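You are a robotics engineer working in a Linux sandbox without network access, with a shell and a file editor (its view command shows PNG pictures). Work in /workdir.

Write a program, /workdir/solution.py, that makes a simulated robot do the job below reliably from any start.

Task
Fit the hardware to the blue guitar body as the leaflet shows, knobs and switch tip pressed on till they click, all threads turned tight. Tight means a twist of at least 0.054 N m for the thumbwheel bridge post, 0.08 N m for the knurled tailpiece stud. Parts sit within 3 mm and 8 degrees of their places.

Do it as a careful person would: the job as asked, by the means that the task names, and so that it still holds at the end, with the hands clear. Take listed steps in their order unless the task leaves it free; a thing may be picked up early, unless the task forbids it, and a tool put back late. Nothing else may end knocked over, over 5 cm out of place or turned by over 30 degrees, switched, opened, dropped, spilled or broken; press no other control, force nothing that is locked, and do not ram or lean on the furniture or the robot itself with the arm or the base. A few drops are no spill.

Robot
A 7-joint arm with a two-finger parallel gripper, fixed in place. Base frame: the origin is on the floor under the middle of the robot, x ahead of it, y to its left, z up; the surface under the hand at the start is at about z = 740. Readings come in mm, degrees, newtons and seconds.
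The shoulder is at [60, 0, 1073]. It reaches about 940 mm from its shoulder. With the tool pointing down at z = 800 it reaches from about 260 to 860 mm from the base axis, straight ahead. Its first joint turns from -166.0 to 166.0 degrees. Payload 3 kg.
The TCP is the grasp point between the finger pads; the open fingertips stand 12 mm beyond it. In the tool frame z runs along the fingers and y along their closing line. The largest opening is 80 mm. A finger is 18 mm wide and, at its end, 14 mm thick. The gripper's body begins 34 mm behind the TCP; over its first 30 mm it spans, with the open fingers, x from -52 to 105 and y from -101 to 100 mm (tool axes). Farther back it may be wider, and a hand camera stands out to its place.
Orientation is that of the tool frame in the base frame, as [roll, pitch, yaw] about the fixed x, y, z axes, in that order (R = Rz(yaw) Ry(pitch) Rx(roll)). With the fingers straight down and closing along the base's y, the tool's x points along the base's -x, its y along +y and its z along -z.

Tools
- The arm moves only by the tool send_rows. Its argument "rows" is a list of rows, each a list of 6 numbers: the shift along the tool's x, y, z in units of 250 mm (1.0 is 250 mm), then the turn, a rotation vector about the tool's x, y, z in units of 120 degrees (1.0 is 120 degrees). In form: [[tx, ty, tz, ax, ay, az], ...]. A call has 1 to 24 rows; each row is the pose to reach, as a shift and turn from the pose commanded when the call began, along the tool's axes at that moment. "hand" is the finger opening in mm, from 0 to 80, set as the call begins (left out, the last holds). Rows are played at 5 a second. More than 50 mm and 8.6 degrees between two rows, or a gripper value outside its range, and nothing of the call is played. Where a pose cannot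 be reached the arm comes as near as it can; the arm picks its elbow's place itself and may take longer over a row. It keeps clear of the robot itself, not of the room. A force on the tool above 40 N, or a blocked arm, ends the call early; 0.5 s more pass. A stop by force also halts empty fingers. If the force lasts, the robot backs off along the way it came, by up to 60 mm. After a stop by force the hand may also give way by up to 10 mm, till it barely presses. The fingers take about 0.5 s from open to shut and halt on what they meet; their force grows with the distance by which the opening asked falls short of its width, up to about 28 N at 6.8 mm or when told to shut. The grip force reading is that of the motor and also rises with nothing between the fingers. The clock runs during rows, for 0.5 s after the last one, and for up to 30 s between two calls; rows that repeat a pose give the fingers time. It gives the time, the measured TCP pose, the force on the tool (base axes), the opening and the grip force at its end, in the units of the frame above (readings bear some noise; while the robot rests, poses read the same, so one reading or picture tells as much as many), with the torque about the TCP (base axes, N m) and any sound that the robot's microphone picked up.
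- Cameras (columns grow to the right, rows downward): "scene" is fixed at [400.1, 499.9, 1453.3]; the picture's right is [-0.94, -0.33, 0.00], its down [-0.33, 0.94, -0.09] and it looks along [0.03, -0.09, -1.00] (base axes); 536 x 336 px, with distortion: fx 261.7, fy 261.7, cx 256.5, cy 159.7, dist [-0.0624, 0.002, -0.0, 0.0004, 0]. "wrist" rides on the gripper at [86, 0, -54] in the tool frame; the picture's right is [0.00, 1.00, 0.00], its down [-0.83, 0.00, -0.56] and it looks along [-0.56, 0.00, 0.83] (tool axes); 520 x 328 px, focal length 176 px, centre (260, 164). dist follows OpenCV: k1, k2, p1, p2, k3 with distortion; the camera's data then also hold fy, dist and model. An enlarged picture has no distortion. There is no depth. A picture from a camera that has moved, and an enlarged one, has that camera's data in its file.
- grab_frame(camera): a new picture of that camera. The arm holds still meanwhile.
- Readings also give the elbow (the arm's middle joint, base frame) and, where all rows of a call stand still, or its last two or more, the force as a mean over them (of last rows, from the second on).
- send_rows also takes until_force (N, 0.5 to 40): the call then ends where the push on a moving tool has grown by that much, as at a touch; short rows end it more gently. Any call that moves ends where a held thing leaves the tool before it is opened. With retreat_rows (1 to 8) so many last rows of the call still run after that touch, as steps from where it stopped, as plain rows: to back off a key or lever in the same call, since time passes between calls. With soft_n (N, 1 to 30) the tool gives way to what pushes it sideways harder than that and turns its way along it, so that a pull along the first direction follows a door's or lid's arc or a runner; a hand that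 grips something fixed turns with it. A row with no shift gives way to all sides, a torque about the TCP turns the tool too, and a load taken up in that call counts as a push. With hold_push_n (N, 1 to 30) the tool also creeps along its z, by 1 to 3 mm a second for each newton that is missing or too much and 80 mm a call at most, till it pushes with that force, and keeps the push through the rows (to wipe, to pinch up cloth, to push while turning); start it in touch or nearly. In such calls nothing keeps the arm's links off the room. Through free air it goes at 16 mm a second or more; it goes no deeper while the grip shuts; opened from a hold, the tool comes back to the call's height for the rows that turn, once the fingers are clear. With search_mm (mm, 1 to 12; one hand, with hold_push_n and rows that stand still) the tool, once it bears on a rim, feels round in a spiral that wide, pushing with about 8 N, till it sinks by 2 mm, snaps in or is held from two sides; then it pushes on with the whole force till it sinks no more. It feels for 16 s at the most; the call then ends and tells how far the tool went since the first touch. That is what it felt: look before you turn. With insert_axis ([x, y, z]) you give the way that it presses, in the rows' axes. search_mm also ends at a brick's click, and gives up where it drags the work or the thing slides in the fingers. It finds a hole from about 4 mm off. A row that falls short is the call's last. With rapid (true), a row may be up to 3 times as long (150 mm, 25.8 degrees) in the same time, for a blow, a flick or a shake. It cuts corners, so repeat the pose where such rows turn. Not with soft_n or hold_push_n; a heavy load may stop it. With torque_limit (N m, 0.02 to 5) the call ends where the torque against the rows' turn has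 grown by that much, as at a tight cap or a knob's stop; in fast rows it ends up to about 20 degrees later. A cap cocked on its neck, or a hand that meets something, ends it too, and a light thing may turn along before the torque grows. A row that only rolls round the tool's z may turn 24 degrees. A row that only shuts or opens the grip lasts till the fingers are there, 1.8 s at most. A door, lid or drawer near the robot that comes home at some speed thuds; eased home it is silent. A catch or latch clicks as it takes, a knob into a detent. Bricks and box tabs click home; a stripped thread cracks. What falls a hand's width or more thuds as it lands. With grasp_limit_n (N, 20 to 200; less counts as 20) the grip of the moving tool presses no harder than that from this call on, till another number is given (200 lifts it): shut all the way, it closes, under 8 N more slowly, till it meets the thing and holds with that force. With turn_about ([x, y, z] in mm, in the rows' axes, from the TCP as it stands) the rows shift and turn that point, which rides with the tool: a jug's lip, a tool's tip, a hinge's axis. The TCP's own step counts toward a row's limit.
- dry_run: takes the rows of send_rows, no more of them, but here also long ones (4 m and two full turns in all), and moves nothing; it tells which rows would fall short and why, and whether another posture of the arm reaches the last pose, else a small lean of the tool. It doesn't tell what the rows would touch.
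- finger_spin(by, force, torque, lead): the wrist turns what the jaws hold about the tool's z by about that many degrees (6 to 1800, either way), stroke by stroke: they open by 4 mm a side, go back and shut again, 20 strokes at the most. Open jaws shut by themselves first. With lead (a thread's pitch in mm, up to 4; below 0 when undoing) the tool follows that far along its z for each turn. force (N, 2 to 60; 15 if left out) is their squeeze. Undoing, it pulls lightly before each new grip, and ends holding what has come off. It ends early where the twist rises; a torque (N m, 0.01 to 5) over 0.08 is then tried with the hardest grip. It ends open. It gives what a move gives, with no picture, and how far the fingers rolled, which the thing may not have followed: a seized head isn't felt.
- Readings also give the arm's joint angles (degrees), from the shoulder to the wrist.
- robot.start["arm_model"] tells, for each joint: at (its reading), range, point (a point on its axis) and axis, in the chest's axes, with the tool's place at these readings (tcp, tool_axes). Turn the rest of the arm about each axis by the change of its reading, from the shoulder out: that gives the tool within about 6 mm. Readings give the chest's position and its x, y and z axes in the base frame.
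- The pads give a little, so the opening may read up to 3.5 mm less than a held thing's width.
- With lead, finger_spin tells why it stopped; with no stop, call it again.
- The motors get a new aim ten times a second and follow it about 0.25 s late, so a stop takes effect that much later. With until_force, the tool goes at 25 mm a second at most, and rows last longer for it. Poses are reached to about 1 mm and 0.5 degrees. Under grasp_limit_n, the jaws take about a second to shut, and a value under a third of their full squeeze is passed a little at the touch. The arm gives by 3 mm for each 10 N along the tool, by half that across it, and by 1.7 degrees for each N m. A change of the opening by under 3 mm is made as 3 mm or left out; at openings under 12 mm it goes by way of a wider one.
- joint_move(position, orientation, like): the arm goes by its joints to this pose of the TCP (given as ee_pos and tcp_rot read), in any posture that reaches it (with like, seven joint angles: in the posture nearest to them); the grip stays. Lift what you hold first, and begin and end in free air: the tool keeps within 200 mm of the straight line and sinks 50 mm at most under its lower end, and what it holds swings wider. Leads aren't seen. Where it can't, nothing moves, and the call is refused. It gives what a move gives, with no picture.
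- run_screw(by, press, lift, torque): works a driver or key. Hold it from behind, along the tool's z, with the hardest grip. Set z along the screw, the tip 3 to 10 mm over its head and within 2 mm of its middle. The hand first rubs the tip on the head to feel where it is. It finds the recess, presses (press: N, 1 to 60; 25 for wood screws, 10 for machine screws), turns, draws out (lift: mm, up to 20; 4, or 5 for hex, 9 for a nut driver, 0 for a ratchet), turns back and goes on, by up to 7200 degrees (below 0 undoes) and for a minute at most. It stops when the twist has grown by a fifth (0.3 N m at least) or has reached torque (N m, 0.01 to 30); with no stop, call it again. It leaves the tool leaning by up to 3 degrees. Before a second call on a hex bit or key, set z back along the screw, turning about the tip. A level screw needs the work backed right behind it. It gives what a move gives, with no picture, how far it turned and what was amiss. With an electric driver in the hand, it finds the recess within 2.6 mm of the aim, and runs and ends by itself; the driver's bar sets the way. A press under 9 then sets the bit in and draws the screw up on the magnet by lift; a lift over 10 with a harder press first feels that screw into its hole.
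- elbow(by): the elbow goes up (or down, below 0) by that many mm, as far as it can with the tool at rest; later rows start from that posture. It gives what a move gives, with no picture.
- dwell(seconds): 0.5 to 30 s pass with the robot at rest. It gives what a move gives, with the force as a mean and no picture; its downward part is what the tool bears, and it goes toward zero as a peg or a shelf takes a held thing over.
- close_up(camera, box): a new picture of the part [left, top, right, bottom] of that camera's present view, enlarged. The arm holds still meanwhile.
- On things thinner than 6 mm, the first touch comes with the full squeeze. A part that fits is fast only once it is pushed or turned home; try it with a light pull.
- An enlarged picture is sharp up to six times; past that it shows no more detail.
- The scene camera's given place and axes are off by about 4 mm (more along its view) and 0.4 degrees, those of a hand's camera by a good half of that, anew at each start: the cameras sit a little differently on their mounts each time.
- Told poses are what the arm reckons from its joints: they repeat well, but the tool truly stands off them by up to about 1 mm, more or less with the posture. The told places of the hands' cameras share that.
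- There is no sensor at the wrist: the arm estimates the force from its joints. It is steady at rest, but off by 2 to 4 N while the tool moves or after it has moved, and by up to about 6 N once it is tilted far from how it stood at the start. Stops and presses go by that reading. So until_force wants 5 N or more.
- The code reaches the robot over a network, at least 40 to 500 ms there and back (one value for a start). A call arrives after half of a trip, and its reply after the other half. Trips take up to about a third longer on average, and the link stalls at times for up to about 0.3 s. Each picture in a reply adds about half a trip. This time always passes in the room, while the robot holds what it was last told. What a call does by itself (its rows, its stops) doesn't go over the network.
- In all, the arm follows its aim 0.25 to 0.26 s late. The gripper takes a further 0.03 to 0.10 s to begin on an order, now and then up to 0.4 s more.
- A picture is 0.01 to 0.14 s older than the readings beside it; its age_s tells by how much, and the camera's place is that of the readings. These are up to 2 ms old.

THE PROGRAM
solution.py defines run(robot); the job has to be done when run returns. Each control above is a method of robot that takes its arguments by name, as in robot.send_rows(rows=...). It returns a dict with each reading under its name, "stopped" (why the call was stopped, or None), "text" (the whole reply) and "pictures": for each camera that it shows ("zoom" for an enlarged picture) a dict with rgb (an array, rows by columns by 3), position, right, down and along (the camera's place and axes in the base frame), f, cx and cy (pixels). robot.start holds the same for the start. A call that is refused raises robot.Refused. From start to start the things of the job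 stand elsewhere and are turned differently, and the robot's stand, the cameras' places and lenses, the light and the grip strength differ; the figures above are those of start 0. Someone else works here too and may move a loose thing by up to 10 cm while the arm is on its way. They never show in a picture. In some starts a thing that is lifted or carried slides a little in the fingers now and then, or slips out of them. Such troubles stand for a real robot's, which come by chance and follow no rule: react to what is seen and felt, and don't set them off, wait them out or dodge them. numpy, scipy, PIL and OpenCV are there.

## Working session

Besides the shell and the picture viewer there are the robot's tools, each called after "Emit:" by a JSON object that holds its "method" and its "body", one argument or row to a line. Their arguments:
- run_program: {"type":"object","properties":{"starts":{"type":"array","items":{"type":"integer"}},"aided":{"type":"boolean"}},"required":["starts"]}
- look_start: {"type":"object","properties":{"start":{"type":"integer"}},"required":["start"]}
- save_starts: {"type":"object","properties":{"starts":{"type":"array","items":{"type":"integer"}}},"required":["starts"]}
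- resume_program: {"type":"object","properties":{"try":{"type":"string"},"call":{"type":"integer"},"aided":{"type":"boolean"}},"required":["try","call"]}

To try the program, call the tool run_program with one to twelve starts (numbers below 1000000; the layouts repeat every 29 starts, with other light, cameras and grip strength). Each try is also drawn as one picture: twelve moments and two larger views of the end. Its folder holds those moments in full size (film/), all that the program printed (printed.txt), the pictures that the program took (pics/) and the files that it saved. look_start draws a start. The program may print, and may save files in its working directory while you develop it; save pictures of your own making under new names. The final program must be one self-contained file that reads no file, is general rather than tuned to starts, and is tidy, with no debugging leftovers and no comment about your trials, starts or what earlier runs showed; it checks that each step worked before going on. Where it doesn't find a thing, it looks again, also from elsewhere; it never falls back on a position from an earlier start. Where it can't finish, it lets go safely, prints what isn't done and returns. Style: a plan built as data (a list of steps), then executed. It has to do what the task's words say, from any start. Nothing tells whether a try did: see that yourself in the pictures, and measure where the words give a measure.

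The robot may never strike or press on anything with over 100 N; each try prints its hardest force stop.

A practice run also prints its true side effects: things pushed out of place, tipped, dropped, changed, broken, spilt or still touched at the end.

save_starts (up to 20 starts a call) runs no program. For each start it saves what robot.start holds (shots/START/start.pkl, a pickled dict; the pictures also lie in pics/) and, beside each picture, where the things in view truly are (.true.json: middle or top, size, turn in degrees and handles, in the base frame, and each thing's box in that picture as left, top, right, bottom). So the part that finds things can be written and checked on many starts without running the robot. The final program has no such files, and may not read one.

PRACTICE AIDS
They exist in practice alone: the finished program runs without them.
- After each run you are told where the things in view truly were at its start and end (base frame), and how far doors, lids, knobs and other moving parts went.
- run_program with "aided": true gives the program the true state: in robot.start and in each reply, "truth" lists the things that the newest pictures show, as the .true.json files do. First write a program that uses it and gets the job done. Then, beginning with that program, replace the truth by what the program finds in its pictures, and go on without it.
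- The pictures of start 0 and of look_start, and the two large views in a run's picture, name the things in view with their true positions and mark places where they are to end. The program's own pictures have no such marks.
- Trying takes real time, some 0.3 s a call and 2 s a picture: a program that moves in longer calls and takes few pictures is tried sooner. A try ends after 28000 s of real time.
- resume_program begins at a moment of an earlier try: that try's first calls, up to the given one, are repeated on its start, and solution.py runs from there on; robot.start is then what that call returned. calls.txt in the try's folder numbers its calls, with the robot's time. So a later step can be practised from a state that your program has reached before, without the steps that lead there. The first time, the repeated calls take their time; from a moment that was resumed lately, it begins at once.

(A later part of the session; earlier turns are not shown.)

```bash
cd /workdir && cat src/70_grasp.py src/80_hands.py
```

```text
# ---------------------------------------------------------------------------
# Choosing a grip, and a place to let go.
# ---------------------------------------------------------------------------

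# From roomy to cramped: the play between each finger and the part, the margin to other things, and the cost.
ROOMINESS = ((7, 6, 0), (7, 4, 0.4), (4.5, 4, 0.9), (4.5, 2, 1.6), (2.5, 2, 2.6), (2.5, 1, 3.8))
APPROACH = 45
PAD_REACH = np.array([6.5, np.inf, 10.8])


def release_opening(width):
    return min(max(width + 6, 12), 80)


def gripped(hold, spin, pitch, roll=0.0):
    """The tool's pose in the frame of a part that it holds."""
    return shift(*hold.at) @ upright(spin, pitch) @ turn(X, roll) @ shift(z=-hold.depth)


@dataclass(eq=False)
class Station:
    """Where a held part is to be let go, with the arm's posture there."""

    place: np.ndarray
    joints: np.ndarray
    cost: float


@dataclass(eq=False)
class Grasp:
    """Where the fingers close on a part, and where they put it down if this grip does not suit its seat."""

    tool: np.ndarray
    held: Thing
    width: float
    opening: float
    away: np.ndarray
    grounded: bool
    cost: float
    joints: np.ndarray = None
    parking: Station = None


class Planner:
    """Plans round everything on the bench but the given things. With whim, it also tries second-best ways."""

    def __init__(self, arm, bench, without=(), whim=0.0):
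        self.arm, self.bench, self.relief = arm, bench, bench.relief(without)
        self.whim, self.chance = whim, np.random.default_rng(int(arm.reading["t"]))

    def candidates(self, kind, place, to_seat):
        """Grips on a part with what they are for (a tilt to put it down at, or None for its seat), cheapest first."""
        found = []
        for hold in kind.holds:
            angles = np.array(list(itertools.product(hold.spins, np.arange(-180, 180, 7.5), (0, 10, -10, 20, -20, 30, -30))))
            spin, pitch, roll = angles.T
            axes = place[:3, :3] @ Rotation.from_euler("xyz", np.c_[180 + roll, -pitch, spin], degrees=True).as_matrix()
            side, down = np.degrees(np.arcsin(np.clip(-axes[:, 2, 1:], -1, 1))).T
            side, lean = np.abs(side), 90 - down
            cost = hold.cost + np.abs(roll) / 8 + lean / 45 + side / 15 + self.whim * self.chance.random(len(angles))
            purposes = [(None, 0.06 * np.abs(pitch) + 0.5 * (pitch != 0), (-16 < pitch) & (pitch < 53) & to_seat)]
            for tilt in {sign * rest for rest in kind.rests for sign in (1, -1)} - {-180}:
                over = (pitch - tilt + 180) % 360 - 180
                effort = 4 + abs(tilt) / 18 + np.abs(over) / 90 + np.maximum(over - 45, -over - 30).clip(0) / 12
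                purposes.append((tilt, effort, (-46 < over) & (over < 76) & ((spin % 180 == 0) | kind.round | (tilt == 0))))
            for tilt, effort, allowed in purposes:
                found += [(cost[k] + effort[k], hold, tuple(angles[k]), tilt)
                          for k in np.flatnonzero(allowed & (lean < 76) & (side < 35))]
        return sorted(found, key=lambda candidate: candidate[0])

    def grasp(self, part, seats=()):
        """The best grip on a part, or None. Without seats, the part is only to be put out of the way."""
        kind, place = KINDS[part.name], part.place
        if kind.round:
            place = pose(place[:3, 3]) @ turn(Z, heading(place[:3, 2])) @ turn(Y, tilt_of(place))
        ground = self.relief.gap(apply(place, kind.shape.at))
        ground = ground if abs(ground) < 2.5 else 0.0

        @functools.cache
        def closing(hold, angles):
            return self.closing(Thing(kind.shape, place, kind.name), hold, *angles, ground)

        @functools.cache
        def posture(grasp):
            return self.posture(grasp.tool, grasp.away)

        @functools.cache
        def ending(hold, spin, pitch, lift, tilt):
            held = Thing(kind.shape, inverse(gripped(hold, spin, pitch) @ shift(lift[0], 0, lift[1])), kind.name)
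            if tilt is None:
                return self.seating(held, hold.width, seats)
            return self.parking(held, hold.width, tilt, part.centre, on_guitar=bool(len(seats)))

        best, lowest = None, np.inf
        for cost, hold, angles, tilt in self.candidates(kind, place, bool(len(seats))):
            if cost > lowest:
                break
            grasp = closing(hold, angles)
            if grasp is None or cost + grasp.cost > lowest:
                continue
            joints = posture(grasp)
            if joints is None:
                continue
            lift = tuple(np.round((0, hold.depth) - apply(grasp.held.place, hold.at)[::2]))
            station = ending(hold, 0 if kind.round else angles[0], angles[1], lift, tilt)
            total = cost + grasp.cost + self.effort(joints) + (station.cost if station else np.inf)
            if total < lowest:
                best, lowest = grasp, total
                best.joints, best.parking = joints, None if tilt is None else station
        return best

    def closing(self, part, hold, spin, pitch, roll, ground):
        """The grasp for one way of gripping a part, drawn back as far as its surroundings ask, or None."""
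        tool = part.place @ gripped(hold, spin, pitch, roll)
        up = unit(tool[2, :3] * (1, 0, 1))
        away = tool[:3, :3] @ up
        path = np.array([pose(distance * away) @ tool for distance in (0, 8, 20, APPROACH)])
        contact = hold.depth * Z
        most = min((PAD_REACH + np.sign(up) * contact)[::2] / np.maximum(np.abs(up[::2]), 1e-6))
        hand = (self.relief.gap(apply_each(path, HAND_POINTS), 5).min() - ground) / away[2]
        if hand + most < 3:
            return None
        options = []
        for play, margin, cost in ROOMINESS:
            opening = min(max(hold.width + 2 * play, 12), 80)
            gap = min(self.relief.gap(apply_each(path, finger_points(opening)), margin).min(),
                      self.relief.gap(apply(tool, finger_points(hold.width))))
            need = max((1.2 + ground - gap) / away[2], 3 - hand, 0)
            lift = min(need, most)
            cost += 0.3 * need + 2 * (need - lift) + max(12 - hand - lift, 0) / 6
            if need < most + 2.2:
                options.append((cost, opening, lift, need - lift))
        for cost, opening, lift, short in sorted(options):
            held = Thing(part.shape, inverse(gripped(hold, spin, pitch) @ pose(lift * up)), part.name)
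            points = apply(inverse(tool) @ part.place, part.shape.at) - lift * up
            if not in_fingers_way(apply(held.place, part.shape.at), opening, hold.width) and not any(
                    in_fingers_way(points - distance * up, opening, opening - 2) for distance in (0, 5, 10, 20)):
                return Grasp(pose(lift * away) @ tool, held, hold.width, opening, away, short > 0.8, cost)
        return None

    def posture(self, tool, away=Z):
        """A posture for a tool pose from which the arm can also draw back, or None."""
        joints = self.arm.posture(tool, self.relief)
        usable = joints is not None and self.arm.kinematics.solve(pose(APPROACH * away) @ tool, joints) is not None
        return joints if usable else None

    def effort(self, joints):
        kinematics = self.arm.kinematics
        room = np.minimum(joints - kinematics.low, kinematics.high - joints).min()
        return abs(joints[6] - self.arm.joints[6]) / 600 + max(15 - room, 0) / 20

    def stations(self, held, width, places, costs, margin, slack):
        """Those of the places, the cheap ones first, at which the hand has room to let go of a part."""
        order = np.argsort(costs + self.whim * self.chance.random(len(costs)))
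        for chunk in np.array_split(order, len(order) // 300 + 1):
            tools = places[chunk] @ inverse(held.place)
            hand = self.relief.gap(apply_each(tools, HAND_POINTS), 5)
            chunk, tools, hand = (values[hand > 4 - slack] for values in (chunk, tools, hand))
            points = apply_each(tools, finger_points(release_opening(width)))
            tips, round_about = self.relief.gap(points, margin), self.relief.gap(points, 5)
            short = np.maximum(0.5 - tips, 4 - hand).clip(0)
            totals = costs[chunk] + short / 2 + (12 - hand).clip(0) / 6 + (tips.clip(max=1) - round_about).clip(0, 2) / 4
            for k in np.argsort(totals)[:40]:
                joints = self.posture(tools[k]) if short[k] <= slack else None
                if joints is not None:
                    yield Station(places[chunk[k]], joints, totals[k])

    def seating(self, held, width, seats, wrist=None):
        """The best way round for a held part on its seat, or None; wrist is a wish for the last joint's angle."""
        stations = self.stations(held, width, np.array(seats), np.zeros(len(seats)), 1, 2.5)
        if wrist is None:
            return next(stations, None)
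        return min(stations, key=lambda station: station.cost + abs(station.joints[6] - wrist) / 150, default=None)

    @functools.lru_cache(maxsize=1)
    def spots(self, radius):
        """Free, level spots for a part: on the mat and on the bare top of the guitar, and how crowded each is."""
        bench, relief = self.bench, self.relief
        half = bench.mat.shape.corners.max(0)
        spots = apply(bench.mat.place, lattice((half[0] - 45, half[1] - 45, 0), 10.0))
        spots[:, 2] = relief.under(spots)
        x, y, z = apply(inverse(bench.guitar), spots).T
        bare = (np.abs(z) < 0.5) & ((np.abs(y) > 55 + radius) | (x < -115 - radius))
        rim = relief.under(spots[:, None] + level(circle(radius + 3, sides=12), 0)).min(1)
        free = np.maximum(relief.under(spots, radius + 8) - spots[:, 2], spots[:, 2] - rim) < 0.5
        spots = spots[free & (bare | (spots[:, 2] < TABLE + 10))]
        return spots, (relief.under(spots, radius + 35) - spots[:, 2]).clip(0, 15) / 15

    def parking(self, held, width, tilt, near, on_guitar=True):
        """A place to put a held part down at a tilt, from which it can be taken up in a better grip, or None."""
        shape = held.shape
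        lying = turn(Y, tilt) @ turn(Z, -heading(held.place[1, :3]) - 90) @ pose(-shape.centre)
        lying = shift(z=-apply(lying, shape.corners)[:, 2].min()) @ lying
        spots, crowding = self.spots(int(shape.radius))
        raised = spots[:, 2] > TABLE + 20
        costs = (crowding + np.linalg.norm(spots - near, axis=1) / 600
                 + (np.abs(np.linalg.norm(spots[:, :2], axis=1) - 580) - 120).clip(0) / 100)
        chosen = [*np.flatnonzero(~raised)[np.argsort(costs[~raised])[:600:4]], *np.flatnonzero(raised & on_guitar)]
        attitudes = np.array([turn(Z, yaw) @ lying for yaw in range(0, 360, 15)])
        places = np.array([pose(spot) for spot in spots[chosen]])[:, None] @ attitudes
        for station in self.stations(held, width, places.reshape(-1, 4, 4), costs[chosen].repeat(len(attitudes)), 4, 2):
            axis = station.place[:3, 2] if tilt % 180 else station.place[:3, :3] @ held.place[0, :3]
            again = pose(apply(station.place, shape.centre)) @ upright(heading(axis), -30 if tilt else 0) @ shift(z=-6)
            if self.relief.gap(apply(again, HAND_POINTS), 8) > 4 and self.posture(again) is not None:
                return station
        return None


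# ---------------------------------------------------------------------------
# Taking parts up and putting them down.
# ---------------------------------------------------------------------------

class Hands:
    def __init__(self, robot):
        self.arm, self.bench = Arm(robot), Bench()
        self.eyes = Eyes(self.arm, self.bench)
        self.held_width, self.whim = 0.0, 0.0
        self.tried, self.last_seen = collections.Counter(), {}

    def planner(self, *without):
        return Planner(self.arm, self.bench, without, self.whim)

    def find(self, kind, near):
        """Picks out a loose part of a kind, and measures how it lies. One that stands at the given point comes first."""
        bench = self.bench
        for _ in range(4):
            if bench.missing(kind) > 0 and (kind.name in self.last_seen or not self.loose(kind)):
                self.eyes.seek(kind, self.last_seen.pop(kind.name, None))
            if not self.loose(kind):
                break
            part = min(self.loose(kind), key=lambda part: (
                np.linalg.norm((part.centre - near)[:2]) > 10, self.tried[part] // 3, tilt_of(part.place)))
            self.tried[part] += 1
            if self.eyes.inspect(part):
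                return part
            self.lose(part)
        raise Trouble(f"no {kind.name} can be found")

    def loose(self, kind):
        return [part for part in self.bench.loose if part.name == kind.name]

    def lose(self, part):
        print(f"The {part.name} is not where it was.")
        self.bench.remove(part)
        self.last_seen[part.name] = part.centre

    def lying_on(self, part):
        """A loose part that would be lifted along with this one, or None."""
        points = apply(part.place, part.shape.at)
        for other in self.neighbours(part, 0):
            if (Relief([other], TABLE).under(points) > points[:, 2] + 3).mean() > 0.02 and other.centre[2] > part.centre[2]:
                return other
        return None

    def neighbours(self, part, apart):
        """The loose parts that may come within a distance of this one, the nearest first."""
        def distance(other):
            return np.linalg.norm(other.centre - part.centre) - other.shape.radius - part.shape.radius
        return sorted((other for other in self.bench.loose if other is not part and distance(other) < apart), key=distance)

    def make_room(self, part, seats):
        """Puts one of a part's neighbours elsewhere: one that lies on it, or one that is in the hand's way."""
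        over, near = self.lying_on(part), self.neighbours(part, 100)
        for other in [over] if over else sorted(near, key=lambda other: self.planner(part, other).grasp(part, seats) is None):
            if not self.eyes.inspect(other):
                return self.lose(other)
            grasp = None if self.lying_on(other) else self.planner(other).grasp(other)
            if grasp:
                self.pick(other, grasp)
                return self.park(grasp.parking)
        raise Trouble(f"there is no way to grip the {part.name}")

    def pick(self, part, grasp):
        arm, planned = self.arm, part.place
        note("pick", part.name, round(tilt_of(part.place)), "w", grasp.width, grasp.opening, "cost", round(grasp.cost, 1), "tool", grasp.tool[2, :3].round(2), "held", grasp.held.place[:3, 2].round(2), grasp.held.place[:3, 3].round(1), "park", grasp.parking and round(tilt_of(grasp.parking.place)))
        arm.travel(pose(APPROACH * grasp.away) @ grasp.tool, grasp.joints, self.bench.airspace())
        arm.grip(grasp.opening)
        if not self.eyes.glance(part):
            raise Trouble(f"the {part.name} does not show under the fingers")
        tool = part.place @ inverse(planned) @ grasp.tool
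        arm.slide(pose(32 * grasp.away) @ tool, 15)
        for force in (6, 8):
            if not arm.feel(pose(-2 * grasp.grounded * grasp.away) @ tool, 2.5, force) or arm.off(tool) < 2.5:
                break
        else:
            raise Trouble(f"the fingers met something on their way to the {part.name}")
        offset = (inverse(arm.tool) @ tool)[:3, 3] * (1, 0, 1)
        self.close_on(part, pose(offset) @ grasp.held.place, grasp.width)
        if arm.feel(shift(z=30) @ arm.tool, 4, 14):
            self.release()
            raise Trouble(f"the {part.name} is stuck")

    def close_on(self, part, place, width):
        """Shuts the fingers on a part that is at a place in the tool's frame."""
        self.arm.grip(0)
        if not max(width - 4, 1) < self.arm.width < width + 2.5:
            raise Trouble(f"the fingers did not get a proper hold of the {part.name}")
        self.bench.remove(part)
        self.arm.held, self.held_width = Thing(part.shape, place, part.name), width

    def park(self, station):
        """Puts the held part down."""
        arm = self.arm
        arm.travel(shift(z=25) @ station.place @ inverse(arm.held.place), station.joints, self.bench.airspace())
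        self.eyes.check_grip()
        tool = station.place @ inverse(arm.held.place)
        arm.slide(shift(z=8) @ tool, 10)
        arm.feel(shift(z=-5) @ tool, 1.5)
        self.release()

    def let_go(self):
        """Opens the fingers, and gives the part that they held."""
        part, self.arm.held = self.arm.load, None
        self.bench.loose.append(part)
        self.arm.grip(release_opening(self.held_width))
        return part

    def release(self):
        part = self.let_go()
        self.rise()
        return part

    def rise(self, height=40):
        return self.arm.feel(shift(z=height) @ self.arm.tool, 5, 12)

    def come_clear(self):
        """Gets the hand empty and up, from wherever a step was broken off."""
        arm = self.arm
        if not arm.held:
            arm.grip(arm.width + 6)
        stuck = arm.tool[2, 3] < TABLE + 130 and self.rise()
        if arm.held and not stuck:
            rests = sorted(KINDS[arm.held.name].rests, key=lambda tilt: abs(tilt - tilt_of(arm.load.place)))
            planner = self.planner()
            for tilt in (sign * rest for rest in rests for sign in (1, -1)):
                station = planner.parking(arm.held, self.held_width, tilt, arm.tool[:3, 3])
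                if station:
                    return self.park(station)
            arm.feel(shift(z=TABLE - arm.tool[2, 3]) @ arm.tool, 3)
        if arm.held:
            self.release()
```

```bash
cd /workdir && cat src/85_fitting.py src/90_plan.py dev/devrun.py dev/lib.py
```

```text
# ---------------------------------------------------------------------------
# Fitting parts to the guitar.
# ---------------------------------------------------------------------------

@dataclass
class Thread:
    """A part's thread, and how the fingers turn it. Heights are the TCP's over the guitar's top."""

    pitch: float
    tight: float
    running: Hold
    running_height: float
    knurl: float
    knurl_height: float


@dataclass(eq=False)
class Step:
    """A part's way to its seat. The heights are those of its underside as it meets the seat and when it is home."""

    part: str
    seat: tuple
    method: str
    meets: float
    home: float
    thread: Thread = None
    around: str = None


STROKE, STROKE_START = 280, -190


class Fitter(Hands):
    def __init__(self, robot):
        super().__init__(robot)
        self.seated, self.done = {}, set()

    def carry_out(self, step):
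        """Fits one part, and checks that it sits as it should."""
        self.arm.clicked = False
        part = getattr(self, step.method)(step, self.seated.get(step) or self.fetch(step))
        if not self.verify(step, part):
            raise Trouble(f"the {step.part} does not sit as it should")
        self.count_in(step, part)
        self.done.add(step)

    def count_in(self, step, part):
        """Notes that a part is on its seat and moves with the guitar."""
        self.bench.remove(part)
        self.bench.fitted.append(part)
        self.seated[step] = part

    def still_sits(self, step):
        """Looks at a fitted part again, and counts it as loose if it has come off its seat."""
        part = self.seated[step]
        if not self.verify(step, part):
            self.done.remove(step)
            self.bench.remove(self.seated.pop(step))
            self.bench.loose.append(part)
        return step in self.done

    def seats(self, step, height):
        """The part's places at a height over its seat, for all the ways round in which it fits (guitar's frame)."""
        place = shift(*step.seat, height)
        for part in self.bench.fitted:
            if part.name == step.around:
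                inner = inverse(self.bench.guitar) @ part.place
                place = shift(*inner[:2, 3], height) @ turn(Z, heading(inner[:3, 0]))
        return np.array([place @ turn(Z, yaw) for yaw in KINDS[step.part].yaws])

    def loose_seats(self, step):
        """The places at which the grip that brought a part has to be able to let go of it (base frame)."""
        return self.bench.guitar @ self.seats(step, step.meets - 3.5 if step.thread else step.home)

    def error(self, step, part):
        """How far a part is beside its seat, over it, and turned from it."""
        place, seats = inverse(self.bench.guitar) @ part.place, self.seats(step, step.home)
        angle = tilt_of(place) if KINDS[step.part].round else min(
            np.linalg.norm(rotation_vector(inverse(seat) @ place)) for seat in seats)
        return np.linalg.norm(place[:2, 3] - step.seat), place[2, 3] - step.home, angle

    def sits(self, step, part):
        beside, over, angle = self.error(step, part)
        return beside < 2.5 and abs(over) < 2.2 and angle < 6

    def verify(self, step, part):
        """Looks at a part on its seat, from further sides if need be, and tells whether it sits well."""
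        place = inverse(self.bench.guitar) @ part.place
        seat = max(self.seats(step, step.home), key=lambda seat: seat[:3, 0] @ place[:3, 0])
        for turned in (0, 90, 120):
            part.place = self.bench.guitar @ seat
            if self.eyes.confirm(part, turned) and self.sits(step, part):
                return True
        return False

    def fetch(self, step):
        """Takes a part in a grip that suits its seat. Gives it instead if it already stands on that seat."""
        kind = KINDS[step.part]
        for _ in range(8):
            part, seats = self.find(kind, apply(self.bench.guitar, (*step.seat, 0))), self.loose_seats(step)
            beside, _, angle = self.error(step, part)
            if beside < 2.5 and angle < 10 and step.method in ("screw", "press") or self.sits(step, part):
                return part
            grasp = None if self.lying_on(part) else self.planner(part).grasp(part, seats)
            if grasp is None:
                self.make_room(part, seats)
                continue
            self.pick(part, grasp)
            if grasp.parking is None:
                return None
            self.park(grasp.parking)
        raise Trouble(f"the {step.part} could not be got into a good grip")

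    def over(self, seat, height):
        """The tool pose that has the held part at a height over a seat."""
        return self.bench.guitar @ shift(z=height - seat[2, 3]) @ seat @ inverse(self.arm.held.place)

    @property
    def height(self):
        return (inverse(self.bench.guitar) @ self.arm.load.place)[2, 3]

    def present(self, step):
        """Holds the part over its seat, measures the two, and gives the seat turned as the part will sit."""
        arm, bench = self.arm, self.bench
        station = self.planner().seating(arm.held, self.held_width, self.loose_seats(step), STROKE_START if step.thread else None)
        if station is None:
            raise Trouble(f"the hand has no room at the seat of the {step.part}")
        seat, relief, views = inverse(bench.guitar) @ station.place, bench.airspace(), []
        reach = np.ptp(arm.held.shape.corners, axis=0)[:2] / 2 + 28
        marks, high = apply(bench.guitar, box((*step.seat, 8), *reach, 8)), self.over(seat, max(40, step.meets + 25))
        for offset in ((0, 60, 0), (0, 60, 30), (60, 0, 10), (-60, 0, 10), (0, 0, 60)):
            aside = pose(apply(turn(Z, heading(high[:3, 1])), np.multiply(offset, (1, -1, 1)))) @ high
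            joints = arm.kinematics.solve(aside, station.joints)
            if joints is not None and arm.clear(relief, joints, 5):
                arm.travel(aside, joints, relief)
                views.append(arm.picture(marks))
                arm.slide(high, 20)
                break
        else:
            arm.travel(high, station.joints, relief)
        arm.slide(self.over(seat, step.meets + 14), 15)
        self.eyes.check_grip()
        self.eyes.register([*views, arm.picture(marks)], seat[:3, 3], step.around)
        return seat

    def lower(self, seat, meets, depth, forces=(6, 9)):
        """Lowers the held part onto a seat till it bears."""
        self.arm.feel(self.over(seat, meets + 4), 4, 9)
        for force in forces:
            if not self.arm.feel(self.over(seat, depth - 4), 1.5, force) or self.height < depth + 1.5:
                break
        note("lowered", (inverse(self.bench.guitar @ seat) @ self.arm.load.place)[:2, 3].round(1), round(self.height, 1))

    def feel_round(self):
        """Lets the held part search for its hole."""
        down = [float(value) for value in -self.arm.tool[2, :3]]
        self.arm.call("send_rows", rows=[[0.0] * 6] * 4, hold_push_n=9, search_mm=3.5, insert_axis=down)
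        note("searched", round(self.height, 1))

    def lay(self, step, part):
        """Lays a part into or over its seat."""
        if part:
            return part
        for attempt in range(3):
            seat = self.present(step)
            self.lower(seat, step.meets, step.home)
            if attempt and self.height > step.home + 4:
                self.feel_round()
            if self.height < step.home + 4:
                return self.release()
            self.rise(30)
        raise Trouble(f"the {step.part} does not go onto its seat")

    def hook(self, step, part):
        """Sets a part down behind its studs, takes it up just a little, and slides it onto them."""
        if part:
            return part
        arm = self.arm
        for lift in (2.5, 2.0, 3.1):
            seat = self.present(step)
            behind = shift(-20, 0, -seat[2, 3]) @ seat
            arm.slide(self.over(behind, step.meets + 10), 10)
            self.lower(behind, 2, 0)
            part = self.let_go()
            x, y, _ = (inverse(self.bench.guitar) @ part.place)[:3, 3]
            self.close_on(part, inverse(arm.tool) @ self.bench.guitar @ shift(x, y), self.held_width)
            arm.slide(self.over(behind, lift), 3)
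            target = self.over(shift(0.5) @ seat, lift)
            for force in (6, 8):
                if not arm.feel(target, 1.5, force) or arm.off(target) < 2:
                    return self.release()
            note("hook short", arm.off(target))
            arm.slide(self.over(behind, lift), 4)
            self.rise(30)
        raise Trouble(f"the {step.part} does not slide onto its studs")

    def press(self, step, part):
        """Puts a part on its shaft and presses it on till it clicks."""
        arm = self.arm
        for _ in range(3 * (part is None)):
            seat = self.present(step)
            self.lower(seat, step.meets, step.home, (6, 11))
            if self.height > step.meets - 3:
                self.feel_round()
            if self.height < step.meets - 3:
                if not arm.clicked:
                    arm.feel(shift(z=step.home - self.height - 9) @ arm.tool, 1, 22)
                note("pressed", round(self.height, 1), arm.clicked)
                part = self.release()
                break
            self.rise(30)
        if part is None:
            raise Trouble(f"the {step.part} does not go onto its shaft")
        if not arm.clicked:
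            self.press_from_above(step, part)
        if arm.clicked:
            self.count_in(step, part)
        return part

    def press_from_above(self, step, part):
        arm, top = self.arm, part.shape.corners[:, 2].max() + 12
        self.come_over(step, step.meets + top + 5, 0)
        for force in (24, 32):
            if not arm.clicked:
                arm.feel(shift(z=self.bench.guitar[2, 3] + step.home + top - 14 - arm.tool[2, 3]) @ arm.tool, 1.2, force)
                note("top pressed", round(arm.tool[2, 3] - self.bench.guitar[2, 3] - top, 1), arm.clicked)
                self.rise(8)
        self.rise()

    def come_over(self, step, height, opening, yaws=range(0, 360, 15), wrist=None):
        """Brings the empty, upright tool to a height over a seat, and gives its pose in the guitar's frame."""
        arm, relief, options = self.arm, self.bench.airspace(), []
        for yaw in yaws:
            tool = shift(*step.seat, height) @ upright(yaw)
            joints = arm.posture(self.bench.guitar @ tool, relief)
            if joints is not None:
                options.append((abs(joints[6] - (arm.joints[6] if wrist is None else wrist)), tool, joints))
        if not options:
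            raise Unreachable(f"the arm cannot get over the {step.part}")
        _, tool, joints = min(options, key=lambda option: option[0])
        arm.travel(self.bench.guitar @ tool, joints, relief)
        arm.grip(opening)
        return tool

    def reach_down(self, step, height, opening, **wishes):
        """Lowers the open fingers round a part on its seat, and gives the tool's pose there."""
        tool = self.bench.guitar @ shift(z=-28) @ self.come_over(step, height + 28, opening, **wishes)
        for force in (7, 9):
            if not self.arm.feel(tool, 2.5, force) or self.arm.off(tool) < 2.5:
                return tool
        raise Trouble(f"the fingers met something on their way to the {step.part}")

    def screw(self, step, part):
        """Starts a threaded part in its bushing, runs it down and turns it tight."""
        if step not in self.seated:
            part = self.start_thread(step, part)
            self.count_in(step, part)
        for _ in range(3):
            self.run_down(step, max(self.error(step, part)[1], 0) + 1.7)
            part.place = self.bench.guitar @ shift(*step.seat, step.home)
            if self.tighten(step, part):
                return part
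        raise Trouble(f"the {step.part} does not come tight")

    def start_thread(self, step, part):
        """Turns a part into its bushing till the thread holds it. A slanting grip is first changed for an upright one."""
        arm, hold = self.arm, step.thread.running
        for attempt in range(4):
            if part is None:
                self.lower(self.present(step), step.meets, step.meets - 4.5, (6, 7))
                if attempt:
                    self.feel_round()
                if (angle_between(arm.tool[:3, 2], -Z) > 4 or abs(arm.joints[6] - STROKE_START) > 25
                        or self.held_width != hold.width):
                    part = self.release()
            if part:
                bottom = np.clip(self.error(step, part)[1] + step.home, step.home, step.meets)
                height = max(bottom + hold.at[2] + hold.depth, step.thread.running_height)
                self.reach_down(step, height, hold.width + 12, wrist=STROKE_START)
                self.close_on(part, inverse(arm.tool) @ self.bench.guitar @ shift(*step.seat, bottom), hold.width)
            if self.thread_takes():
                return self.release()
            part = None
            self.rise(30)
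        raise Trouble(f"the thread of the {step.part} does not take")

    def thread_takes(self):
        """Turns the held part under a light push, and tries it with a light pull."""
        arm = self.arm
        arm.call("send_rows", rows=[[0.0] * 6] * 6, hold_push_n=4.5)
        for _ in range(2):
            arm.roll(STROKE / 2, 0)
        before = arm.tool[2, 3]
        arm.call("send_rows", rows=[[0.0, 0.0, -step / 250, 0.0, 0.0, 0.0] for step in (2.0, 4.0)])
        rise = arm.tool[2, 3] - before
        note("pull", round(rise, 1), arm.reading["contact_force"])
        arm.call("send_rows", rows=[[0.0, 0.0, 3.0 / 250, 0.0, 0.0, 0.0]])
        return rise < 1.3

    def run_down(self, step, travel):
        """Spins a started part down by so many mm, or till the fingers slip on it."""
        arm, thread = self.arm, step.thread
        opening = max(thread.running.width + 8, 12)
        tool = self.reach_down(step, thread.running_height, opening, wrist=STROKE_START)
        for stroke in range(int(np.ceil(travel / (thread.pitch * STROKE / 360)))):
            if stroke:
                arm.roll(-STROKE, opening, 22)
            if arm.off(tool) > 0.7:
                arm.slide(tool)
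            arm.roll(STROKE, 0, 15)
            note("stroke", apply(inverse(self.bench.guitar), arm.tool[:3, 3]).round(1), arm.reading["contact_force"], arm.width)
            if abs(arm.width - thread.running.width) > 3:
                raise Trouble(f"the fingers missed the {step.part}")
        arm.grip(opening)
        self.rise(25)

    def roomiest(self, step, part, height, opening):
        """The yaws at which the open fingers have the most room to roll 20 degrees each way round a seated part."""
        relief, yaws = self.bench.relief([part]), np.arange(0, 360, 5)
        tools = np.array([self.bench.guitar @ shift(*step.seat, height) @ upright(yaw) for yaw in yaws])
        points = apply_each(tools, finger_points(opening))
        crowding = ndimage.maximum_filter1d(sum(relief.gap(points, margin) < 0 for margin in range(6)), 9, mode="wrap")
        return yaws[crowding == crowding.min()]

    def tighten(self, step, part):
        """Turns a part by its knurl till the fingers slip, and tells whether the twist has reached its measure."""
        arm, thread = self.arm, step.thread
        opening = thread.knurl + 6
        yaws = self.roomiest(step, part, thread.knurl_height, opening) + 20
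        tool = self.reach_down(step, thread.knurl_height, opening, yaws=yaws, wrist=-65)
        for _ in range(2):
            arm.roll(40, 0)
            if abs(arm.width - thread.knurl) > 3:
                raise Trouble(f"the fingers missed the {step.part}")
            arm.roll(-40, opening)
        arm.roll(10, opening)
        stopped = arm.call("finger_spin", by=20, force=60, torque=1.15 * thread.tight, lead=thread.pitch)["stopped"]
        note("twist", stopped, arm.reading.get("fingers rolled"))
        arm.slide(tool, 5, hand=opening)
        arm.roll(40, 0)
        arm.grip(opening)
        self.rise(30)
        return "twist" in str(stopped)


# ---------------------------------------------------------------------------
# The plan, in the leaflet's order.
# ---------------------------------------------------------------------------

STUD_THREAD = Thread(pitch=1.25, tight=0.08, running=STUD_HOLDS[0], running_height=18.5, knurl=14.8, knurl_height=15.5)
POST_THREAD = Thread(pitch=0.8, tight=0.054, running=POST_HOLDS[0], running_height=23.3, knurl=16.7, knurl_height=13.8)

PLAN = [
    Step("black humbucker", BRIDGE_CAVITY, "lay", meets=0, home=-18),
    Step("cream humbucker", NECK_CAVITY, "lay", meets=0, home=-18),
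    Step("ring", BRIDGE_CAVITY, "lay", meets=9.5, home=0, around="black humbucker"),
    Step("ring", NECK_CAVITY, "lay", meets=9.5, home=0, around="cream humbucker"),
    *[Step("stud", seat, "screw", meets=0, home=-8.7, thread=STUD_THREAD) for seat in STUD_BUSHINGS],
    *[Step("post", seat, "screw", meets=0, home=-7, thread=POST_THREAD) for seat in POST_BUSHINGS],
    Step("bridge", (-48.5, 0), "lay", meets=17, home=5),
    Step("tailpiece", (-95.5, 0), "hook", meets=15, home=1.6),
    *[Step("gold knob", seat, "press", meets=12, home=1.7) for seat in VOLUME_SHAFTS],
    *[Step("black knob", seat, "press", meets=12, home=1.7) for seat in TONE_SHAFTS],
    Step("washer", SWITCH, "lay", meets=18, home=0),
    Step("tip", SWITCH, "press", meets=18, home=9.5),
]
EASILY_SHIFTED = "ring", "bridge", "tailpiece"
ATTEMPTS = 7


def recover(fitter, trouble, attempt):
    """Frees the hand after a mishap and, if mishaps go on, looks at everything afresh."""
    for _ in range(3):
        print(f"Trouble: {trouble}.")
        if isinstance(trouble, Dropped):
            fitter.lose(trouble.part)
        try:
            fitter.come_clear()
            if attempt in (2, 4):
                fitter.eyes.start_afresh()
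            else:
                fitter.eyes.measure_guitar()
            return
        except Trouble as further:
            trouble = further


def achieve(fitter, step):
    for attempt in range(ATTEMPTS):
        fitter.whim = 0.7 * attempt
        try:
            fitter.carry_out(step)
            return True
        except Trouble as trouble:
            recover(fitter, trouble, attempt)
    return False


def run(robot):
    fitter = Fitter(robot)
    try:
        fitter.eyes.get_bearings()
        fitter.eyes.survey()
        if all(achieve(fitter, step) for step in PLAN):
            all(fitter.still_sits(step) or achieve(fitter, step) for step in PLAN if step.part in EASILY_SHIFTED)
        fitter.rise(80)
    except Trouble as trouble:
        print(f"Trouble: {trouble}.")
    undone = [step.part for step in PLAN if step not in fitter.done]
    print(f"Not done: {', '.join(undone)}." if undone else "All the hardware is fitted.")


# ---- dev only ----
import pickle, time, traceback
_S={}
def _fmt(a):
    if isinstance(a,(tuple,list)): return '('+' '.join(map(_fmt,a))+')'
    if isinstance(a,np.ndarray): return '['+' '.join('%g'%v for v in a.ravel())+']'
    return '%g'%a if isinstance(a,(float,np.floating)) else str(a)
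def note(*a):
    s=_S.get('spy')
    if s: s.f.write('#%d p%d t%.0f '%(s.n,len(s.pics),s.last['t'])+' '.join(map(_fmt,a))+'\n'); s.f.flush()
_print=print
def print(*a): note('PRINT',*a); _print(*a)
class Spy:
    def __init__(s,robot):
        s._r=robot; s.start=robot.start; s.Refused=robot.Refused; s.pics=[]; s.last=robot.start; s.n=0; s.f=open('notes.txt','w'); s.c=open('mycalls.txt','w'); s.states=[]; s.cpu=time.process_time()
    def __getattr__(s,k):
        f=getattr(s._r,k)
        def g(**a):
            cpu=time.process_time()-s.cpu
            r=f(**a); s.n+=1; s.cpu=time.process_time()
            if 'ee_pos' in r: s.last=r
            q=s.last; b={x:(len(y) if x=='rows' else y) for x,y in a.items() if x not in('position','orientation','like','box','camera')}
            s.c.write(f"#{s.n} t{q['t']:.1f} cpu{cpu:.1f} {k} {b} {q['ee_pos']} {q['tcp_rot']} F{q['contact_force']} w{q['width']} q{[round(v) for v in q['joint angles']]} {r.get('heard') or ''} {(r.get('stopped') or '')[:110]}\n"); s.c.flush()
            if r.get('heard'): note('heard',r['heard'])
            for p in r.get('pictures',{}).values():
                q=dict(p); q['jpg']=cv2.imencode('.jpg',q.pop('rgb')[...,::-1],[1,97])[1]
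                s.pics.append((s.n,q,{k:s.last[k] for k in('ee_pos','tcp_rot','width','joint angles')},_state()))
            return r
        return g
def _state():
    F=_S.get('F')
    if not F or F.bench.mat is None: return None
    b=F.bench; th=lambda L:[(t.name,t.place.copy()) for t in L]
    return dict(mat=(b.mat.place,np.ptp(b.mat.shape.corners,axis=0)[:2]),guitar=b.guitar,others=[(t.name,t.place.copy(),BOARDS.index(t.shape) if t.name=='board' else -1) for t in b.others],loose=th(b.loose),fitted=th(b.fitted),held=F.arm.held and (F.arm.held.name,F.arm.held.place),corr=F.arm.correction,done=[PLAN.index(k) for k in F.done])
_init,_carry,_run=Fitter.__init__,Fitter.carry_out,run
def _init2(self,robot): _init(self,robot); _S['F']=self
def _carry2(self,step):
    note('STEP',PLAN.index(step),step.part); _S['spy'].states.append((_S['spy'].n,PLAN.index(step),_state()))
    try: _carry(self,step)
    except Trouble as e: note('at',' < '.join(f'{f.name}' for f in traceback.extract_tb(e.__traceback__)[::-1][:5])); raise
Fitter.__init__,Fitter.carry_out=_init2,_carry2
def run(robot):
    s=_S['spy']=Spy(robot)
    try: _run(s)
    except Exception: note('CRASH',traceback.format_exc()); _print(traceback.format_exc()[-500:])
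    finally:
        note('END cpu',round(time.process_time())); pickle.dump(dict(pics=s.pics,states=s.states,start={a:b for a,b in s.start.items() if a!='pictures'}),open('log.pkl','wb'))
import sys, glob, pickle, time
def note(*a): pass
sys.path.insert(0,'/workdir/dev')
from pio import *
for _f in sorted(glob.glob('/workdir/src/*.py')):
    exec(compile(open(_f).read(),_f,'exec'))
def draw(view, items, zoom=1, color=(255,0,0)):
    im=cv2.resize(view.rgb,None,fx=zoom,fy=zoom,interpolation=cv2.INTER_CUBIC) if zoom!=1 else view.rgb.copy()
    for shape,place in items:
        c,px,n,s=view.outline(shape,place)
        for p in px:
            q=np.round((p+.5)*zoom-.5).astype(int); cv2.circle(im,tuple(int(v) for v in q),1 if zoom>1 else 0,color,-1)
    return im
def ortho(view, frame, xr, yr, res):
    xs=np.arange(xr[0],xr[1],1/res); ys=np.arange(yr[1],yr[0],-1/res)
    G=np.dstack([*np.meshgrid(xs,ys),np.zeros((len(ys),len(xs)))])
    px,_=view.project(apply(frame,G))
    return cv2.remap(view.rgb,px.astype(np.float32),None,cv2.INTER_CUBIC), view.inside(px)
def loadlog(d):
    D=pickle.load(open(glob.glob(f'/workdir/runs/{d}*/log.pkl')[0],'rb'))
    for t,q,r in D['pics']: q['rgb']=cv2.imdecode(q.pop('jpg'),1)
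    return D
RUN={s:('013' if s in(0,6) else '014')+'_start%d/'%s for s in (0,1,2,3,5,6,8,9,10,13,15,16,18,19)}
def loadrun(s):
    D=pickle.load(open(f'/workdir/runs/{RUN[s]}log.pkl','rb')); D['views']=[]
    for t,q,r in D['pics']:
        q['rgb']=cv2.imdecode(q.pop('jpg'),1); T=pose(r['ee_pos'],Rotation.from_euler('xyz',r['tcp_rot'],degrees=True).as_matrix())
        D['views'].append((t,View.of(q,D['corr'],[Thing(fingers(round(max(r['width'],0),1)),T),Thing(PALM,T)])))
    b=[t for t in D['things'] if t['name']=='BODY'][0]; D['B']=pose([*b['centre'][:2],784])@turn(Z,b['yaw'])@shift(0,3)
    D['get']=lambda *k:[v for t,v in D['views'] if isinstance(t,str) and t in k]
    P=[(t[1],v) for t,v in D['views'] if not isinstance(t,str)]; D['parts']=[(P[i][0],[P[i][1],P[i+1][1]]) for i in range(0,len(P),2)]
    return D
KN={'hbC':'cream humbucker','hbB':'black humbucker','ring':'ring','tail':'tailpiece','bridge':'bridge','wash':'washer','kG':'gold knob','kB':'black knob','stud':'stud','post':'post','tip':'tip'}
def loadbench(s,D):
    F=pickle.load(open('/workdir/dev/furn.pkl','rb'))[s]; b=Bench(); b.palette=Palette(D['get']('over')[0]); b.mat=Thing(mat(*F[1]),F[0]); b.guitar=F[2]
    b.others=[Thing(LEAFLET if k<0 else BOARDS[k],P,n) for P,n,k in F[3]]
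    return b
def truths(D):
    return [t for t,_ in D['parts']]
def cmp(part,T):
    c=[(np.linalg.norm(part.centre-t['centre']),t) for t in T if KN[t['name']]==part.name]
    if not c: return 999,None
    return min(c,key=lambda x:x[0])
def tryof(d):
    D=pickle.load(open(f'/workdir/runs/{d}/log.pkl','rb')); return D
def benchof(S):
    b=Bench(); b.mat=Thing(mat(*S['mat'][1]),S['mat'][0]); b.guitar=S['guitar']; b.others=[Thing(LEAFLET if k<0 else BOARDS[k],P,n) for n,P,k in S['others']]
    b.loose=[Thing(KINDS[n].shape,P,n) for n,P in S['loose']]; b.fitted=[Thing(KINDS[n].shape,P,n) for n,P in S['fitted']]; return b
def viewof(D,k):
    "k counts from 1 as in the notes"
    n,q,r,S=D['pics'][k-1]; q=dict(q); q['rgb']=cv2.imdecode(q.pop('jpg'),1)[...,::-1].copy(); T=pose(r['ee_pos'],Rotation.from_euler('xyz',r['tcp_rot'],degrees=True).as_matrix())
    sc=[Thing(fingers(round(max(r['width'],0),1)),T),Thing(PALM,T)]
    if S and S['held']: sc.append(Thing(KINDS[S['held'][0]].shape,T@S['held'][1],S['held'][0]))
    v=View.of(q,S['corr'] if S else np.eye(4),sc); v.tool=T; v.state=S; return v
def paletteof(D):
    return Palette(viewof(D,1))
class FakeRobot:
    def __init__(s,start): s.start=start
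def armat(run,call=None,D=None):
    "an Arm standing as after that call of the run"
    import re
    st=pickle.load(open('/workdir/shots/0/start.pkl','rb')); D=D or tryof(run); st={**D['start'],'pictures':st['pictures']}; arm=Arm(FakeRobot(st))
    if call:
        l=open(f'/workdir/runs/{run}/mycalls.txt').read().split('\n')[call-1]; m=re.search(r"\} (\[[^]]*\]) (\[[^]]*\]) F\S+ \S+ \S+ w(\S+) q(\[[^]]*\])",l)
        arm.reading={**st,'ee_pos':eval(m[1]),'tcp_rot':eval(m[2]),'width':float(m[3]),'joint angles':eval(m[4]),'t':float(l.split()[1][1:])}
    return arm
```

```bash
cd /workdir && for s in 2 15 16; do echo "== $s"; ls runs/016_start$s | tr '\n' ' '; echo; tail -n 3 runs/016_start$s/printed.txt; tail -n 2 runs/016_start$s/calls.txt | cut -c1-200; tail -n 2 runs/016_start$s/notes.txt | cut -c1-200; done; for s in 0 1 3 5 6 8 10 13 18; do echo -n "$s: "; tail -n 1 runs/016_start$s/notes.txt; grep -o 'cpu[0-9.]*' runs/016_start$s/mycalls.txt | sed 's/cpu//' | sort -n | tail -n 3 | tr '\n' ' '; echo; done; free -m; ulimit -a | grep -i -E "mem|cpu"
```

```text
== 2
calls.txt film film.png mycalls.txt notes.txt pics printed.txt solution.py 
336 656.0 s dwell
337 656.4 s close_up
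#326 p64 t641 grip [0 -0.1 0.2] [-0 0.3 -0] (0.72 0.72)
#337 p66 t656 inspect stud ([248.3 495 795.9] 180 [0.53 0.81 2.01])
== 15
calls.txt film film.png mycalls.txt notes.txt pics printed.txt solution.py 
345 659.0 s dwell
346 659.4 s close_up
#333 p64 t634 grip [0.4 0.1 -0.2] [0 1.7 -0] (0.75 0.73)
#346 p66 t659 inspect stud ([273.5 540.4 796.4] 180 [0.63 0.78 2.03])
== 16
calls.txt film film.png mycalls.txt notes.txt pics printed.txt solution.py 
Trouble: joint_move was refused: it found no way there; nothing moved.
Trouble: joint_move was refused: it found no way there; nothing moved.
Trouble: joint_move was refused: it found no way there; nothing moved.
612 1201.2 s send_rows
613 1203.5 s send_rows
#604 p94 t1189 PRINT Trouble: joint_move was refused: it found no way there; nothing moved.
#609 p95 t1196 grip [-1.6 -0 -1.9] [-0 -14.6 -0] (0.21 0.68)
0: #1022 p172 t2046 END cpu 163
7.4 26.0 49.0 
1: #822 p144 t1610 END cpu 211
25.3 38.8 48.5 
3: #1108 p195 t2106 END cpu 221
7.5 25.4 66.2 
5: #1470 p278 t2927 END cpu 238
10.7 24.8 48.7 
6: #986 p168 t1970 END cpu 184
7.0 7.3 71.5 
8: #1083 p186 t1937 END cpu 176
6.9 25.5 50.6 
10: #1055 p181 t1942 END cpu 198
7.8 26.1 71.1 
13: #822 p225 t1303 END cpu 542
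53.0 66.8 83.1 
18: #1113 p250 t2170 END cpu 248
28.0 32.1 50.0 
               total        used        free      shared  buff/cache   available
Mem:            3984         338        3434          13         439        3646
Swap:              0           0           0
max locked memory           (kbytes, -l) 8192
max memory size             (kbytes, -m) unlimited
cpu time                   (seconds, -t) unlimited
virtual memory              (kbytes, -v) unlimited
```

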